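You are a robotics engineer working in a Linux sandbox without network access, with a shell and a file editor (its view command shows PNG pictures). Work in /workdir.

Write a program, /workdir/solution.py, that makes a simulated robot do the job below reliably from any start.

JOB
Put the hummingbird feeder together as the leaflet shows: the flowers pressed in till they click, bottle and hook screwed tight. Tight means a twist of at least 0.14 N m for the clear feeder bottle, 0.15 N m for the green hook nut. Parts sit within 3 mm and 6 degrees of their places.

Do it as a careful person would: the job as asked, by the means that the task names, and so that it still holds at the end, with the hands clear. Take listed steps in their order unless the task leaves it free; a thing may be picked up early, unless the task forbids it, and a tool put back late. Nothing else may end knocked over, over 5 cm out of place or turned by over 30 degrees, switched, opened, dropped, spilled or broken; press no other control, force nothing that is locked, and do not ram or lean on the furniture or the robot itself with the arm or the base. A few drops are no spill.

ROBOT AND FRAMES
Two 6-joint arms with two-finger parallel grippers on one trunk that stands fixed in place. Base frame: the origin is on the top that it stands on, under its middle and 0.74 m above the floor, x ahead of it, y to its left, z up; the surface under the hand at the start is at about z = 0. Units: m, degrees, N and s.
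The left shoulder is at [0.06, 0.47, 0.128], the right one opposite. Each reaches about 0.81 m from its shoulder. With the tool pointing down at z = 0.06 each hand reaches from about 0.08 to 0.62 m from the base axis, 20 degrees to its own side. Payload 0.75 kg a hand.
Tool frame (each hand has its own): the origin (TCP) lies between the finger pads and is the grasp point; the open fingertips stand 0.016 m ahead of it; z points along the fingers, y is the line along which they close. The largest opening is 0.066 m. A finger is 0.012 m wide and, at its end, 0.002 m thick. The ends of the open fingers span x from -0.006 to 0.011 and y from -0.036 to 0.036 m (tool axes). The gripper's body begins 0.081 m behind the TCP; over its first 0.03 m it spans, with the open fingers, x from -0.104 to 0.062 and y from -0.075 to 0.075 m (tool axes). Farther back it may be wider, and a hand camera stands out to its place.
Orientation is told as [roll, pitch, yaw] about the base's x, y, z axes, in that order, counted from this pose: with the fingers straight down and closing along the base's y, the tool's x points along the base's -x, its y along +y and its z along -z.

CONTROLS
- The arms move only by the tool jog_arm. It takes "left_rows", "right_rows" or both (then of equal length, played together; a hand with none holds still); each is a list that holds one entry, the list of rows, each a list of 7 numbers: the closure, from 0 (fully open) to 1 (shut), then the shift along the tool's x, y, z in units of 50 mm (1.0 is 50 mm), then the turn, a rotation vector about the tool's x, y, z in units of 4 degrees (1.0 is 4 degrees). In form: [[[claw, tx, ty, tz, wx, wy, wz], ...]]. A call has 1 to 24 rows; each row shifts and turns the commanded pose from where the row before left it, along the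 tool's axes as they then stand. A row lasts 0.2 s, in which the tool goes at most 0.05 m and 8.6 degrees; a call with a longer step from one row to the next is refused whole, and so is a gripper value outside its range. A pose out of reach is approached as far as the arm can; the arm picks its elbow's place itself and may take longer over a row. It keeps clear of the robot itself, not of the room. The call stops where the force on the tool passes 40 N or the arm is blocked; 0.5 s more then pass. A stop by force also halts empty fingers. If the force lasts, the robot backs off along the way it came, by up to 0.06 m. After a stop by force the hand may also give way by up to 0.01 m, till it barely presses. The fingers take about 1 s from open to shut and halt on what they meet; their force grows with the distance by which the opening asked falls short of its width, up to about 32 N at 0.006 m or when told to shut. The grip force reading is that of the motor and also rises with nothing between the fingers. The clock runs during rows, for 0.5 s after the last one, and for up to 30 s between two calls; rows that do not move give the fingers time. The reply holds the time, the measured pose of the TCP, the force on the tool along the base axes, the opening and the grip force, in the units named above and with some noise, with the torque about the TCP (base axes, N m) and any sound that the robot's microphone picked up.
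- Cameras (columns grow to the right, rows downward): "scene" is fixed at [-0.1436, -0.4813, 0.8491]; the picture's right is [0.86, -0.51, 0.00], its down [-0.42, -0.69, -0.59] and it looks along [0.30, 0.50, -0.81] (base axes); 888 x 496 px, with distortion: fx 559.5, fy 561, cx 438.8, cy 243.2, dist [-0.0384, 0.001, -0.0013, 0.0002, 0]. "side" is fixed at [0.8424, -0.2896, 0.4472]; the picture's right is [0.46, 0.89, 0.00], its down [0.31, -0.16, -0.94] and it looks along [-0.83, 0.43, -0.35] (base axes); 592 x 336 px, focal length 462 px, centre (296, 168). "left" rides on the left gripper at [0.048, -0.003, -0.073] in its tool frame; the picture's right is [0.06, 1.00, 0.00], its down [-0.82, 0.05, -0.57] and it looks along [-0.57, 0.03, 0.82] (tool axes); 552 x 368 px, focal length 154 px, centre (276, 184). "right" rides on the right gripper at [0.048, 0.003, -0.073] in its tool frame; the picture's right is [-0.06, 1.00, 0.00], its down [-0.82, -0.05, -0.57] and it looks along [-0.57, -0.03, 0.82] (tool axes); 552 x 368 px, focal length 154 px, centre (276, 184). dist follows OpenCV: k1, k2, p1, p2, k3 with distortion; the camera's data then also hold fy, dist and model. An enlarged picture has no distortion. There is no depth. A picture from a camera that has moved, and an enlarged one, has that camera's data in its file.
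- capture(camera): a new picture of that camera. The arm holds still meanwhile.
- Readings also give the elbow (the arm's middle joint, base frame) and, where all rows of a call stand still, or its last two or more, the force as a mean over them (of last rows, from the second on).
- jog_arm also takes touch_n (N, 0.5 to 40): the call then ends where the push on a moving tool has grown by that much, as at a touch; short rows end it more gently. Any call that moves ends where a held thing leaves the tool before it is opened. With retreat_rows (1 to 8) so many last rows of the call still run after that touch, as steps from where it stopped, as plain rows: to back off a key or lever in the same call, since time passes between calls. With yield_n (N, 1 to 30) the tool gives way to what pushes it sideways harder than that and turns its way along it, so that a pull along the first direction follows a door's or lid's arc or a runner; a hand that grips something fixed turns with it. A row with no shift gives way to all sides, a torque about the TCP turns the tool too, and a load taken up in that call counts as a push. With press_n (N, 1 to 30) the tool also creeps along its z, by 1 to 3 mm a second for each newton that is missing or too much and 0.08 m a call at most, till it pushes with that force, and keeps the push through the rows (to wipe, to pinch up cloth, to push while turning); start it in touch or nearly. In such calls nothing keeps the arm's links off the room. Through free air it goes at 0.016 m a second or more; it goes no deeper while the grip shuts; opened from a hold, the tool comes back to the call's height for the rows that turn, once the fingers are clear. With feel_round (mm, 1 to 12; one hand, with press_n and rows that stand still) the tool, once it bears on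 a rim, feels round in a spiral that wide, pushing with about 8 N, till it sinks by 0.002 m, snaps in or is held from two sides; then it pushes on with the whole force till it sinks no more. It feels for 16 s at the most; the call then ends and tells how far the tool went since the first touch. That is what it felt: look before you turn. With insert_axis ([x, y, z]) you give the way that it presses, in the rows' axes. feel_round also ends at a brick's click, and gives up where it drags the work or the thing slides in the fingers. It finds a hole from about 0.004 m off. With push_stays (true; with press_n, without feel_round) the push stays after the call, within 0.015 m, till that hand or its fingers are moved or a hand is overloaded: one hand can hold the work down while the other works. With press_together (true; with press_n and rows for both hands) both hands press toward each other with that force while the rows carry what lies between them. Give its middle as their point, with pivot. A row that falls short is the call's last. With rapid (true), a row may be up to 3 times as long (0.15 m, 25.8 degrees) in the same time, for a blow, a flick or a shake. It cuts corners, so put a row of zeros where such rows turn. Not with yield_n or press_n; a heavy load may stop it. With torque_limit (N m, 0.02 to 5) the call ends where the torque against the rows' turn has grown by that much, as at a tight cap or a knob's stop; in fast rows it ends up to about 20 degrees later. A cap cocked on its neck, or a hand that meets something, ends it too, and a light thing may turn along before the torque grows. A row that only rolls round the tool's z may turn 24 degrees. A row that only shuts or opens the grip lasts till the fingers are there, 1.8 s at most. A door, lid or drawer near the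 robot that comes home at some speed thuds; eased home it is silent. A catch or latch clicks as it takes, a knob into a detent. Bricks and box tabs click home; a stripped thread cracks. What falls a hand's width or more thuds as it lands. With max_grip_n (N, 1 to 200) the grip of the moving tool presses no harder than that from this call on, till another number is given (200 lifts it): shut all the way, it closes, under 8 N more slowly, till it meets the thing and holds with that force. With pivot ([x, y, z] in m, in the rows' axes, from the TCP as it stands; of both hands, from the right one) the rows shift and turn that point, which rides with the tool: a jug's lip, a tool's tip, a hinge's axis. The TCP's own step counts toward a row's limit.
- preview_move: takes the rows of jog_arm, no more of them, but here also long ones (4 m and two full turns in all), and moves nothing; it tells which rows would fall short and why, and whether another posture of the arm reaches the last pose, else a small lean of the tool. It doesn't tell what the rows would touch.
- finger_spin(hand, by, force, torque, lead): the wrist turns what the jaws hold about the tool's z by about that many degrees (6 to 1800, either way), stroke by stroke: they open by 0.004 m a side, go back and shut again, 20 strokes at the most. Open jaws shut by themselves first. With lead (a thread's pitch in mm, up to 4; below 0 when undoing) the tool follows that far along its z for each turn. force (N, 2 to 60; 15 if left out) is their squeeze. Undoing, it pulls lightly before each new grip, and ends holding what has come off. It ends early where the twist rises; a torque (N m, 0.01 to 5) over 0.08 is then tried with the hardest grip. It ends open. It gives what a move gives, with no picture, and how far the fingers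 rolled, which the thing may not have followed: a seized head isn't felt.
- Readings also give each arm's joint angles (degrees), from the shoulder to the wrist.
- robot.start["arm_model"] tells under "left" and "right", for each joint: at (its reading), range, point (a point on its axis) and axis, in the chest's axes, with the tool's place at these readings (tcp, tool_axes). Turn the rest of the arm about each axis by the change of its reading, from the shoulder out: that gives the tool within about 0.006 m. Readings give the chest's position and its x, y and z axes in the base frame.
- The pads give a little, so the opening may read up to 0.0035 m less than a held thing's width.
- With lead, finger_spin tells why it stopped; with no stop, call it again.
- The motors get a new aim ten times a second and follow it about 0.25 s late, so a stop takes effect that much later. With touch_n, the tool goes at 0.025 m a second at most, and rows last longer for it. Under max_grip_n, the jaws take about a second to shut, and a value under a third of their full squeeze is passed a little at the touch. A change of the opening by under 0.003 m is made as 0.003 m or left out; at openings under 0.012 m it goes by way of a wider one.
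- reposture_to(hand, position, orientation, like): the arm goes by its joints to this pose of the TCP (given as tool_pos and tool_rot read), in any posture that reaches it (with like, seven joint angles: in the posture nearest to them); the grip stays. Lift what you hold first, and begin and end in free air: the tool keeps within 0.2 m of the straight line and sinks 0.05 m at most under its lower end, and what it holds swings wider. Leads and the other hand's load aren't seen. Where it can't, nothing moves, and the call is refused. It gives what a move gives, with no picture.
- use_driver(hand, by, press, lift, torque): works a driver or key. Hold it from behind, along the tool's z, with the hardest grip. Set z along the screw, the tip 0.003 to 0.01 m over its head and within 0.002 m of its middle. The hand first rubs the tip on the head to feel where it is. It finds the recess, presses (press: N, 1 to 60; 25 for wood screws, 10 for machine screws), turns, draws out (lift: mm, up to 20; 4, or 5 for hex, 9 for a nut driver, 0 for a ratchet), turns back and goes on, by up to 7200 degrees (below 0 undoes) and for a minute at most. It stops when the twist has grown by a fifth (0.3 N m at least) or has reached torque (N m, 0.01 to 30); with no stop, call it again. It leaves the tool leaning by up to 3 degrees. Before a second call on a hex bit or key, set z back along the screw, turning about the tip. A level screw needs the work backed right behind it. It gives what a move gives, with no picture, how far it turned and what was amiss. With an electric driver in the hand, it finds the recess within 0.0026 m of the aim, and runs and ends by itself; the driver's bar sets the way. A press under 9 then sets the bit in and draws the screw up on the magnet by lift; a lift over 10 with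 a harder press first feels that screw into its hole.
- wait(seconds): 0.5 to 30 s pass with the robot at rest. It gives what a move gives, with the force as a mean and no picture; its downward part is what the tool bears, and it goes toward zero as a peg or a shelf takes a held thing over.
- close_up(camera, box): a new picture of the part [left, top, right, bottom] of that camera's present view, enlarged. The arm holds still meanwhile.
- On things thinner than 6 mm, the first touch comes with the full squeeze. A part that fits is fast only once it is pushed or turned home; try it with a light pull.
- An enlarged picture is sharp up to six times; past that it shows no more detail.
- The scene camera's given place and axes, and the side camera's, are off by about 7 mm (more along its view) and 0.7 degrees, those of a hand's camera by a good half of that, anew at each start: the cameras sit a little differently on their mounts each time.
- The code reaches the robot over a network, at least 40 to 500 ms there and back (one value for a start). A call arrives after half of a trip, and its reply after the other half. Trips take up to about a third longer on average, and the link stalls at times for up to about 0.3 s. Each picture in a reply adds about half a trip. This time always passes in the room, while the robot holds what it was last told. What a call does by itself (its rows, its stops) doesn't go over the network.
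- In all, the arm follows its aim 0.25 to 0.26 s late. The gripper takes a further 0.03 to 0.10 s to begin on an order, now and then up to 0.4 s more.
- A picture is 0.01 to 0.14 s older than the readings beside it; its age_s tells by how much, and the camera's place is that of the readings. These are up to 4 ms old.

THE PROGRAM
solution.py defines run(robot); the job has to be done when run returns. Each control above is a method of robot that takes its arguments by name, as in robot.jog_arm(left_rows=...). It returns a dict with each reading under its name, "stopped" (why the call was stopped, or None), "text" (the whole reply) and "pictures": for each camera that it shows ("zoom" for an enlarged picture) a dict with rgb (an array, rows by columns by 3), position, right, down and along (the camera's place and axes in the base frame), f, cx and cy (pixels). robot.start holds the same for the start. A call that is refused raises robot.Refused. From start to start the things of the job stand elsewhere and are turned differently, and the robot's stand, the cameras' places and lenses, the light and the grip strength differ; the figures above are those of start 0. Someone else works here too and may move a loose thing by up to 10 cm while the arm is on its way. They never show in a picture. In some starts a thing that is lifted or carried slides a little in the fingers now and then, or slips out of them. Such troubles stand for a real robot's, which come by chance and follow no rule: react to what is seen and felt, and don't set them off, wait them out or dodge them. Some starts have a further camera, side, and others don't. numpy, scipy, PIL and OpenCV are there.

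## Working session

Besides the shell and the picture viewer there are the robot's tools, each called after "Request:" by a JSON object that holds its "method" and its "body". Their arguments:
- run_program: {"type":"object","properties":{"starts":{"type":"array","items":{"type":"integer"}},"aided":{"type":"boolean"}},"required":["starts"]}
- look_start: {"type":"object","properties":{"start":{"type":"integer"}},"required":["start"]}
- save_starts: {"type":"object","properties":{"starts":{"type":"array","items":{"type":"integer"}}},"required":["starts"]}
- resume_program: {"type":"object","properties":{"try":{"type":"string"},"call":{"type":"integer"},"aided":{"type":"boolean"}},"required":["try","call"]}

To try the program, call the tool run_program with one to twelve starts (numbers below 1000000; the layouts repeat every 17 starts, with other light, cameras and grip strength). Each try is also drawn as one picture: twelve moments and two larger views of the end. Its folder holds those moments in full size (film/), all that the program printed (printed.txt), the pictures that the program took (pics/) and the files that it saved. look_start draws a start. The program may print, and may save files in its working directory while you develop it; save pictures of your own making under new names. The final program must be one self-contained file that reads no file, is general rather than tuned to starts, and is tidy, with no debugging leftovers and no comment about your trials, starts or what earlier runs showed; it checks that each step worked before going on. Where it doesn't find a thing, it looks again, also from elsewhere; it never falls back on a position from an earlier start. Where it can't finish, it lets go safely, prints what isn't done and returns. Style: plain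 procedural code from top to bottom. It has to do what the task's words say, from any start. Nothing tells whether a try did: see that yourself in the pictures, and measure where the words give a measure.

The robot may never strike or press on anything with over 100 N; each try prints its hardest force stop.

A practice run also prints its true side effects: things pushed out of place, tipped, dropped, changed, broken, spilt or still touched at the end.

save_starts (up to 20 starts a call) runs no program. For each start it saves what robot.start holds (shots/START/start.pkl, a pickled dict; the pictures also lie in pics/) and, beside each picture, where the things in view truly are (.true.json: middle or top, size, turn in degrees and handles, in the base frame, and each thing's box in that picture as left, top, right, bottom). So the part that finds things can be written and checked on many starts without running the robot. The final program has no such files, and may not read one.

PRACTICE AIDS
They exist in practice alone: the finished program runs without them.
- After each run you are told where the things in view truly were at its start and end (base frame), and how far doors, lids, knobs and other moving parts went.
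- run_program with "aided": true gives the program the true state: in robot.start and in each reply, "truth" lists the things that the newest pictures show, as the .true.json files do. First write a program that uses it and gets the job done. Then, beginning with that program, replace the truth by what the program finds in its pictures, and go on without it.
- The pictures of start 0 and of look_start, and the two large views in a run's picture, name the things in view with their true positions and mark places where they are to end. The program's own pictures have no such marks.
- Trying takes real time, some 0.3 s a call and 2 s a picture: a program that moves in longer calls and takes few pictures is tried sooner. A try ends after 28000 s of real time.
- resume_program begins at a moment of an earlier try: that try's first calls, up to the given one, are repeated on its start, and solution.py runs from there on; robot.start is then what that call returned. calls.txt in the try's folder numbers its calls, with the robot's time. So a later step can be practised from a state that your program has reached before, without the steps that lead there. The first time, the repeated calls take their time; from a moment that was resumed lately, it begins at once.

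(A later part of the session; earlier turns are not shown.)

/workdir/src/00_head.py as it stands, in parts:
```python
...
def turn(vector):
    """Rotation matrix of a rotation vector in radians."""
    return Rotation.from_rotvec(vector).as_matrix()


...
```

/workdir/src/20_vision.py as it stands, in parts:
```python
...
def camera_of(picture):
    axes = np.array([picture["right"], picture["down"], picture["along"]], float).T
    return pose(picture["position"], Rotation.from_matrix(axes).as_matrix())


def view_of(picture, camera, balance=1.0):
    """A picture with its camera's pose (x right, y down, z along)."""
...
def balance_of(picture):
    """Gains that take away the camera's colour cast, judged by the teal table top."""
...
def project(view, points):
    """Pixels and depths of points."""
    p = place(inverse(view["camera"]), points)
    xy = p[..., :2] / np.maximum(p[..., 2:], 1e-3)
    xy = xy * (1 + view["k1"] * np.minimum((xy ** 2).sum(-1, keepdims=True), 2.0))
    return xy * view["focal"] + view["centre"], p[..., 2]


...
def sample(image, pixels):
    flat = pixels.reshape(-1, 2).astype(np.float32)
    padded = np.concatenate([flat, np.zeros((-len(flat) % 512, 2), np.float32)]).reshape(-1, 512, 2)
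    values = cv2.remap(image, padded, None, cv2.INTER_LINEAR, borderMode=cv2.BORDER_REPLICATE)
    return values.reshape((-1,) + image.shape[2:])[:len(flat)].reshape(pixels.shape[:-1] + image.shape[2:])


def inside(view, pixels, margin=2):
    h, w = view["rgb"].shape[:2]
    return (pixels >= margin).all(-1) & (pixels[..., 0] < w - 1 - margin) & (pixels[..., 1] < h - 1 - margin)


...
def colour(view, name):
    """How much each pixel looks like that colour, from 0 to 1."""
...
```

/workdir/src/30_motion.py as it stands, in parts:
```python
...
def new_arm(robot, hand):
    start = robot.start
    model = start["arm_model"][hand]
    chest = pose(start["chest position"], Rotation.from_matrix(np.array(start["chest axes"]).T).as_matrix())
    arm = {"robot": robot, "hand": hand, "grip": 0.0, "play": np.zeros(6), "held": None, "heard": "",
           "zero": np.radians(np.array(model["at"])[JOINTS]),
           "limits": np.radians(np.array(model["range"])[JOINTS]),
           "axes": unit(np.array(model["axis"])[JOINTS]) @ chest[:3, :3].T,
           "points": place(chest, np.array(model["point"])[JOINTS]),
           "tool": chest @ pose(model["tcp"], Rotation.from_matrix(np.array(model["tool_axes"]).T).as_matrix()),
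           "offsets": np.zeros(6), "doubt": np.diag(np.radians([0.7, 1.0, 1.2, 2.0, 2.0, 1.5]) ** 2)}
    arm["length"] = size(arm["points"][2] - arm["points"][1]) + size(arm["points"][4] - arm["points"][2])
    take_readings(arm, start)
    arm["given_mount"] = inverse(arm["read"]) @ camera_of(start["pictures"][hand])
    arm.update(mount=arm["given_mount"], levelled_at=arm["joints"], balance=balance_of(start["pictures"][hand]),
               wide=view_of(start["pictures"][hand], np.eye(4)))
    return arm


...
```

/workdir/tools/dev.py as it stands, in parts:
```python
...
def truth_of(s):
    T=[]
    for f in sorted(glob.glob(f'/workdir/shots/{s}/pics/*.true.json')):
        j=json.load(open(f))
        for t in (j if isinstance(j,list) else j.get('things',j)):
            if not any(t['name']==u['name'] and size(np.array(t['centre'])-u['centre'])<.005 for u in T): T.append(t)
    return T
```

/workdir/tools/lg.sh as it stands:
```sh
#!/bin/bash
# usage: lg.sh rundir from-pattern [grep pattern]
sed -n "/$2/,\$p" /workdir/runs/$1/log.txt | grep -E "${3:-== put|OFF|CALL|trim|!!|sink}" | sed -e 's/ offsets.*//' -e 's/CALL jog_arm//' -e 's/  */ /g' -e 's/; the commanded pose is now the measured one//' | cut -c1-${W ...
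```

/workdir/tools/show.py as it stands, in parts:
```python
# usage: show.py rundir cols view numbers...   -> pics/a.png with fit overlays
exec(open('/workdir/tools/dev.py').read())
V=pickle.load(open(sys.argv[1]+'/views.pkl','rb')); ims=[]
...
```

View /workdir/pics/a.png

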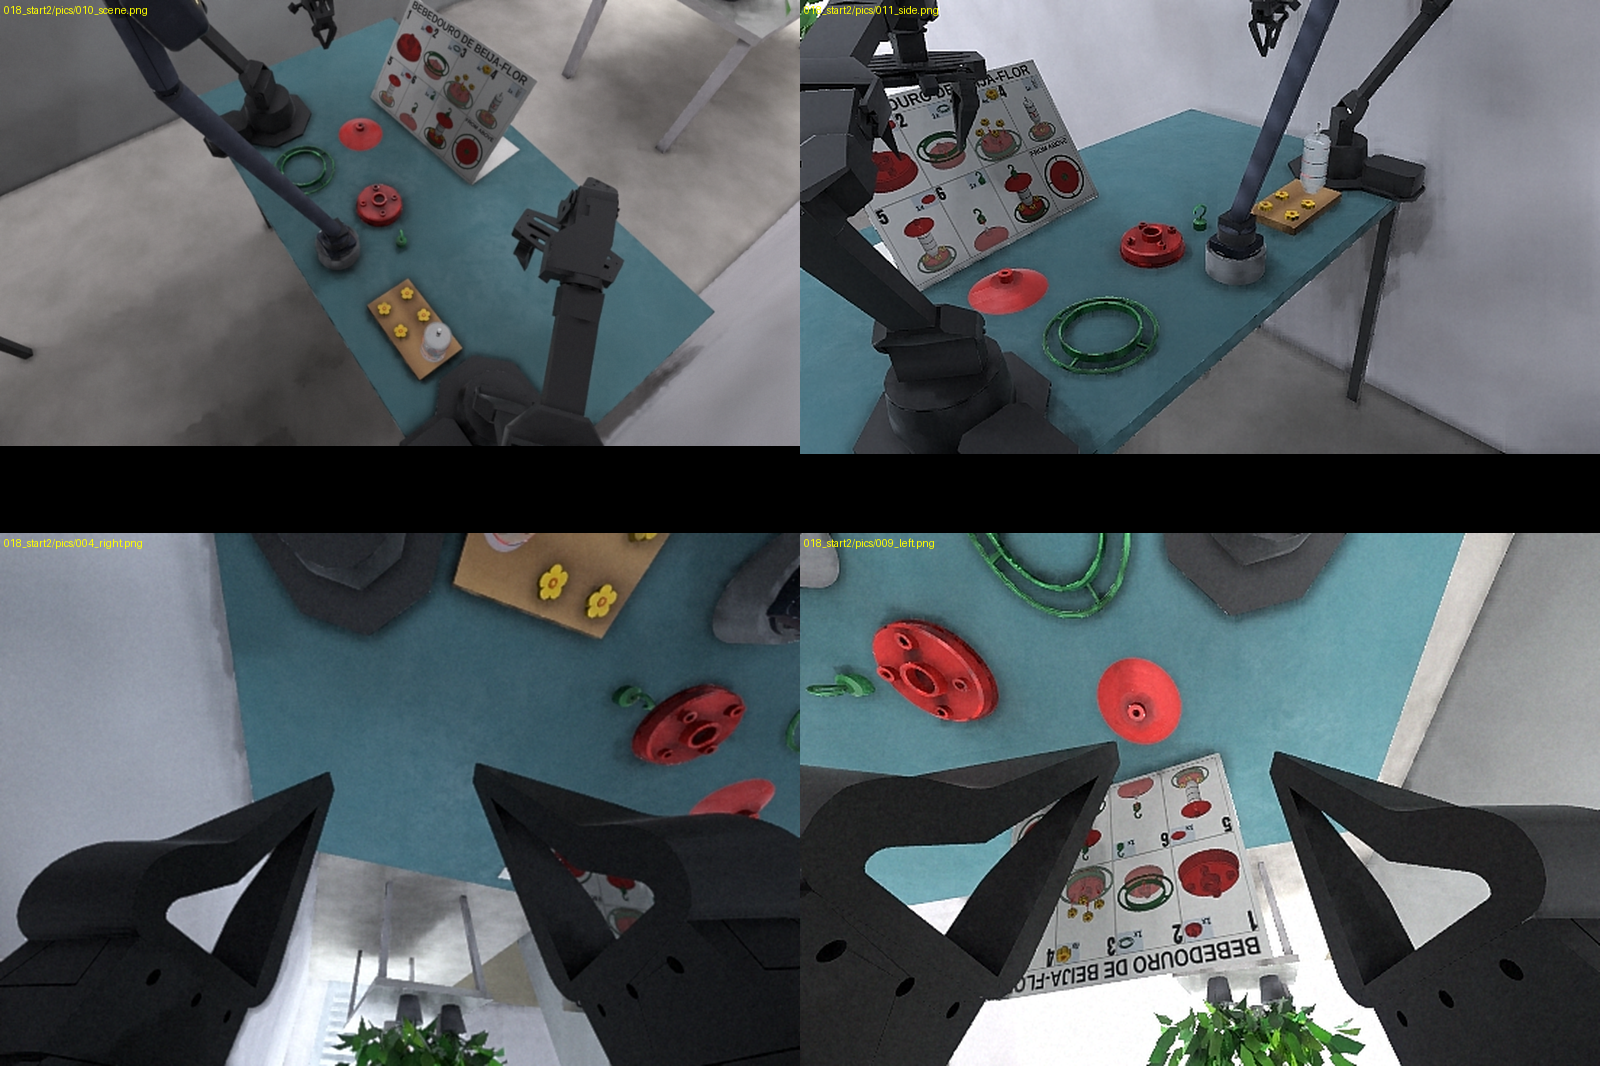

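```bash
cd /workdir && cat > /tmp/top.py <<'EOF'
exec(open('tools/dev.py').read())
ims=[]
xs=np.arange(0.75,-0.5,-0.005); ys=np.arange(0.9,-0.9,-0.005)
G=np.stack(np.broadcast_arrays(xs[:,None],ys[None,:],0.0),-1)
for s in range(17):
    st=pickle.load(open(f'shots/{s}/start.pkl','rb'))
    out=np.zeros(G.shape,np.float32); tab=np.zeros(G.shape[:2],bool)
    for n in ('left','right','side','scene'):
        if n not in st['pictures']: continue
        p=st['pictures'][n]; v=view_of(p,camera_of(p),balance_of(p)); px,d=project(v,G); ok=inside(v,px)&(d>.02)
        t=ok&(sample(colour(v,'table'),px)>.5)
        use=ok&(t|~tab); out[use]=sample(v['rgb'],px)[use]; tab|=t
    im=np.clip(out,0,255).astype(np.uint8).copy()
    for y in (-.6,.6): cv2.line(im,(int((.9-y)/.005),0),(int((.9-y)/.005),250),(255,255,0),1)
    cv2.line(im,(0,150),(360,150),(255,255,0),1)
    cv2.putText(im,str(s),(3,15),0,.5,(255,255,0),1)
    ims.append(im)
ims.append(ims[0]*0); ims+= [ims[0]*0]*2
cv2.imwrite('pics/a.png',np.vstack([np.hstack(ims[i:i+5]) for i in range(0,20,5)])[...,::-1])
st=pickle.load(open('shots/2/start.pkl','rb'))
class R: start=st
a=new_arm(R,'right')
def elbow(a,q):
    p=a['points'][2]
    for k in (1,0): p=a['points'][k]+turn(a['axes'][k]*(q[k]-a['zero'][k]))@(p-a['points'][k])
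    return p
for q in ((48.65,-37.64),(51.24,-35.81),(38.2,-33.1)): print(elbow(a,np.radians(q))*1e3)
for s in range(17):
    T=truth_of(s); b=[t for t in T if 'bottle' in t['name']][0]['centre']; print(s,b, round(float(np.hypot(b[0]-.06,abs(b[1])-.47)),3),end=' | ')
EOF
python3 /tmp/top.py
```

```text
[ -29.88 -572.32  401.76]
[ -19.66 -569.4   405.96]
[ -29.53 -540.65  411.67]
0 [0.057, -0.248, 0.086] 0.222 | 1 [0.098, -0.324, 0.086] 0.151 | 2 [0.036, -0.316, 0.086] 0.156 | 3 [0.051, -0.293, 0.086] 0.177 | 4 [0.099, -0.308, 0.086] 0.167 | 5 [0.111, -0.334, 0.086] 0.145 | 6 [0.225, 0.356, 0.086] 0.201 | 7 [0.061, -0.261, 0.086] 0.209 | 8 [0.09, -0.245, 0.086] 0.227 | 9 [0.04, -0.228, 0.086] 0.243 | 10 [0.075, -0.246, 0.086] 0.225 | 11 [0.077, -0.249, 0.086] 0.222 | 12 [0.01, -0.227, 0.086] 0.248 | 13 [0.026, -0.305, 0.086] 0.168 | 14 [0.072, -0.311, 0.086] 0.159 | 15 [0.094, -0.299, 0.086] 0.174 | 16 [0.057, -0.25, 0.086] 0.22 | 
```

View /workdir/pics/a.png

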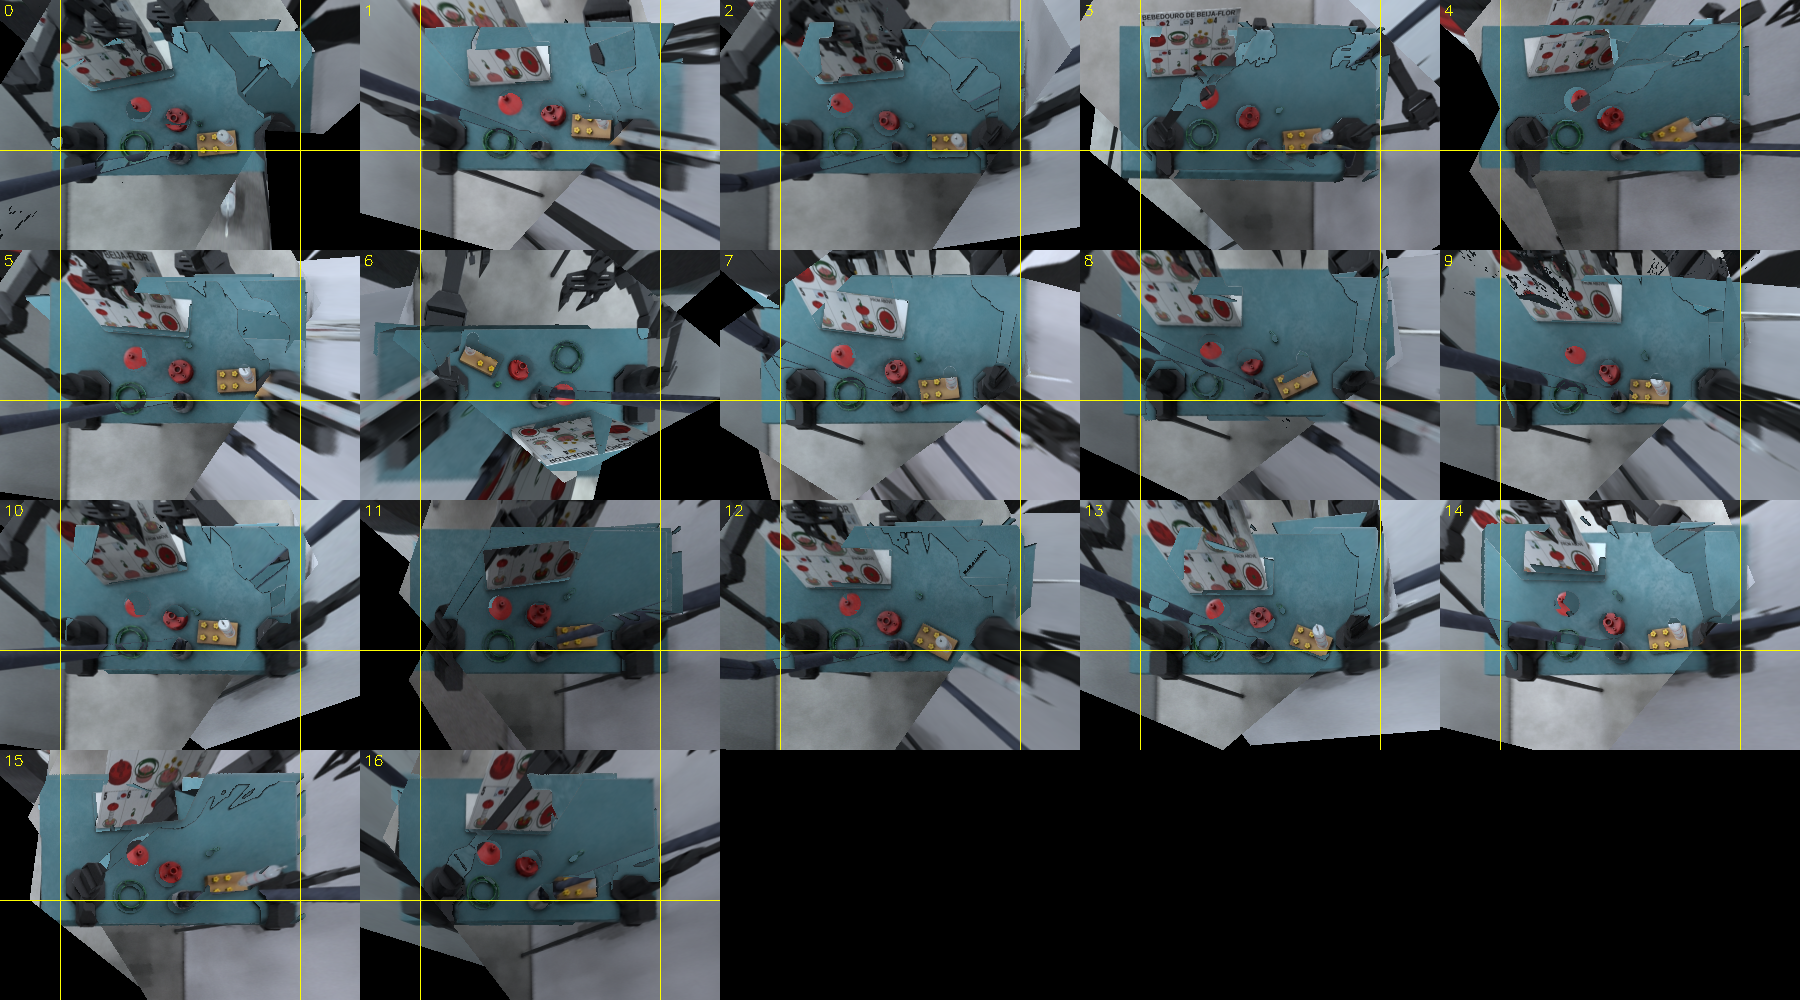

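```bash
cd /workdir && cat > /tmp/top2.py <<'EOF'
exec(open('tools/dev.py').read())
xs=np.arange(0.2,0.58,0.02); ys=np.arange(-0.3,-0.85,-0.002)
G=np.stack(np.broadcast_arrays(xs[:,None],ys[None,:],0.0),-1)
for s in range(17):
    st=pickle.load(open(f'shots/{s}/start.pkl','rb')); out=[]
    for n in ('scene','side'):
        if n not in st['pictures']: continue
        p=st['pictures'][n]; v=view_of(p,camera_of(p),balance_of(p)); px,d=project(v,G); ok=inside(v,px)&(d>.02)
        t=ok&(sample(colour(v,'table'),px)>.5); pale=ok&(sample(colour(v,'pale'),px)>.3)
        e=[]
        for i in range(len(xs)):
            k=np.nonzero(t[i])[0]
            if len(k)>5 and pale[i,k[-1]+1:k[-1]+14].any(): e.append(ys[k[-1]])
        out.append(f'{n} {np.median(e):.3f}/{len(e)}' if e else f'{n} -')
    print(s,*out)
EOF
python3 /tmp/top2.py
```

```text
0 scene -0.656/3 side -
1 scene - side -0.708/13
2 scene -0.596/19 side -0.620/15
3 scene -0.578/11 side -0.600/15
4 scene -0.612/19 side -0.604/19
5 scene -0.624/9 side -0.622/14
6 scene -0.536/6 side -
7 scene -0.608/6 side -0.624/19
8 scene -0.604/19 side -0.633/16
9 scene -0.600/10 side -0.618/16
10 scene -0.624/11 side -0.616/13
11 scene -0.632/16 side -0.656/19
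12 scene -0.618/9 side -0.576/18
13 scene -0.616/19 side -0.588/16
14 scene -0.598/13 side -0.632/19
15 scene -0.580/19 side -0.626/15
16 scene -0.569/16 side -
```

```bash
cd /workdir; cat > tools/steps.sh <<'EOF'
#!/bin/bash
# usage: steps.sh rundir  -> step list with call numbers, troubles and inspections
grep -E '!!|== (put|move|press|rec|tighten)|INSPECT|leant|stopped: [^N]' /workdir/runs/$1/log.txt | grep -v 'torque_limit' | sed -e 's/array//' -e 's/  */ /g' -e 's/== //' | cut -c1-${W:-110} | tr '\n' ';'; echo
EOF
chmod +x tools/steps.sh; tools/steps.sh 018_start1; tools/steps.sh 018_start6; W=130 tools/lg.sh 018_start1 put_bottle 'ROLL|OFF|== t' | awk '/tighten/{f=1} /OFF/{f=0} f' | cut -c1-90;  W=130 tools/lg.sh 018_start6 put_bottle 'ROLL|OFF|== t' | awk '/tighten/{f=1} /OFF/{f=0} f' | cut -c1-90
```

```text
[19 20s] put_ring ;[57 71s] INSPECT ring (([-0.2, 0.7, -0.7]), 0.2);[57 71s] put_flower ;[102 128s] INSPECT flower (([-0.1, -0.2, 0.6]), 0.4);[102 128s] put_flower ;[146 181s] INSPECT flower (([ 0. , -0.2, 0.4]), 0.4);[146 181s] put_flower ;[185 227s] INSPECT flower (([ 0.1, -0.2, 0.5]), 0.2);[185 227s] put_flower ;[227 278s] INSPECT flower (([-0. , -0.2, 0.2]), 0.7);[227 278s] put_bottle ;[294 404s] tighten right;[303 419s] INSPECT bottle (([ 0.2, 0.2, -0. ]), 0.1);[303 419s] put_roof ;[359 498s] put_nut ;[430 650s] tighten right;[449 679s] INSPECT nut (([0. , 0. , 0.4]), 0.1);
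[19 18s] move_nut ;[41 40s] put_down left;[47 49s] put_ring ;[57 65s] !! TROUBLE in take the ring is no longer where it stood;[57 65s] !! TROUBLE in put_ring the ring is no longer where it stood;[57 65s] recover ;[60 69s] put_ring ;[117 133s] INSPECT ring (([-0.3, -0.1, -0.7]), 0.0);[117 133s] put_flower ;[166 192s] INSPECT flower (([-0.1, 0.2, 0.4]), 0.8);[166 192s] put_flower ;[206 235s] INSPECT flower (([0.1, 0.1, 0.3]), 0.5);[206 235s] put_flower ;[271 304s] INSPECT flower (([0.1, 0.2, 1.1]), 0.2);[271 304s] put_flower ;[317 356s] INSPECT flower (([-0. , 0.3, 0.4]), 0.5);[317 356s] put_bottle ;[399 489s] tighten left;[411 506s] INSPECT bottle (([-0.2, -0.2, -0.2]), 0.1);[411 506s] put_roof ;[467 580s] put_nut ;[556 741s] tighten left;[573 765s] INSPECT nut (([-0.2, -0.2, 0.1]), 0.3);
[294 404s] == tighten right
[297 410s] sink:ROLL 4/3 went -0.1 -0.0 -0.0 tilt 0.0 F 1 0 18 Mz 0.20 | play 0.26 1.49 1.
[298 411s] sink:ROLL 2/2 went 0.0 -0.1 0.0 tilt 0.0 F 1 0 18 Mz 0.21 | play 0.24 1.50 1.14
[299 413s] sink:ROLL 2/2 went -0.1 -0.0 0.0 tilt 0.0 F 1 0 18 Mz 0.25 | play 0.22 1.49 1.1
[318 444s] == take left roof
[363 505s] == take right nut
[430 650s] == tighten right
[434 657s] sink:ROLL 4/3 went -0.2 0.0 -0.2 tilt 0.1 F 0 1 25 Mz 0.13 | play -0.18 2.16 1.
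[435 658s] sink:ROLL 4/4 went -0.3 0.1 0.0 tilt 0.1 F -0 -0 22 Mz 0.22 | play -0.23 2.09 1
[436 660s] sink:ROLL 2/1 went -0.0 0.1 -0.0 tilt 0.1 F 1 1 26 Mz 0.18 | play -0.22 2.12 1.
[437 662s] sink:ROLL 2/2 went -0.1 -0.0 -0.1 tilt 0.1 F -0 0 23 Mz 0.21 | play -0.29 2.16 
[438 663s] sink:ROLL 2/2 went -0.0 0.0 0.0 tilt 0.2 F 0 1 23 Mz 0.20 | play -0.21 2.12 1.5
[439 664s] sink:ROLL 2/2 went -0.1 0.2 -0.1 tilt 0.1 F 0 0 23 Mz 0.24 | play -0.29 2.12 1.
[440 666s] sink:ROLL 2/2 went -0.1 0.1 0.0 tilt 0.1 F 0 1 22 Mz 0.25 | play -0.29 2.06 1.6
[441 668s] sink:ROLL 2/2 went -0.0 0.0 -0.1 tilt 0.1 F 1 1 22 Mz 0.24 | play -0.28 2.11 1.
[442 669s] sink:ROLL 2/2 went -0.1 0.2 -0.0 tilt 0.1 F 1 2 26 Mz 0.22 | play -0.30 2.13 1.
[443 671s] sink:ROLL 2/2 went -0.0 -0.3 0.0 tilt 0.1 F -0 0 21 Mz 0.23 | play -0.29 2.09 1
[445 674s] sink:ROLL 2/2 went -0.1 -0.0 -0.1 tilt 0.0 F -0 2 27 Mz 0.27 | play -0.50 2.27 
[399 489s] == tighten left
[402 494s] sink:ROLL 4/-3 went 0.0 0.0 0.0 tilt 0.0 F -0 -2 17 Mz 0.12 | play -0.01 1.55 0
[404 497s] sink:ROLL 4/-4 went -0.0 0.0 -0.0 tilt 0.1 F -1 0 18 Mz 0.18 | play 0.04 1.77 1
[405 498s] sink:ROLL 2/-2 went -0.0 0.1 0.0 tilt 0.1 F -1 1 18 Mz 0.17 | play 0.05 1.70 1.
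[406 499s] sink:ROLL 2/-2 went 0.0 -0.0 -0.1 tilt 0.1 F -1 0 18 Mz 0.20 | play 0.09 1.68 1
[407 501s] sink:ROLL 2/-2 went -0.0 0.0 -0.1 tilt 0.2 F -1 1 17 Mz 0.20 | play 0.04 1.56 1
[425 527s] == take right roof
[471 588s] == take left nut
[556 741s] == tighten left
[561 749s] sink:ROLL 4/-3 went 0.3 0.3 -0.4 tilt 0.2 F 0 -3 21 Mz 0.11 | play 0.08 1.84 1.
[563 752s] sink:ROLL 4/-3 went 0.1 0.1 -0.0 tilt 0.1 F 1 -2 25 Mz 0.20 | play 0.03 1.81 1.
[564 753s] sink:ROLL 2/-2 went -0.2 0.1 0.1 tilt 0.0 F 0 -2 24 Mz 0.18 | play 0.00 1.82 1.
[565 755s] sink:ROLL 2/-2 went -0.2 -0.2 -0.1 tilt 0.1 F -0 -2 25 Mz 0.20 | play -0.04 1.8
[566 756s] sink:ROLL 2/-2 went 0.0 0.1 -0.0 tilt 0.0 F 0 -3 25 Mz 0.23 | play -0.04 1.86 1
[567 758s] sink:ROLL 2/-2 went 0.1 0.2 0.0 tilt 0.1 F -0 -2 24 Mz 0.22 | play 0.02 1.81 1.
[568 759s] sink:ROLL 2/-2 went -0.1 0.2 -0.0 tilt 0.0 F -0 -1 24 Mz 0.21 | play -0.01 1.83
[569 760s] sink:ROLL 2/-2 went -0.1 -0.2 -0.0 tilt 0.1 F 0 -2 25 Mz 0.27 | play -0.04 1.86
```

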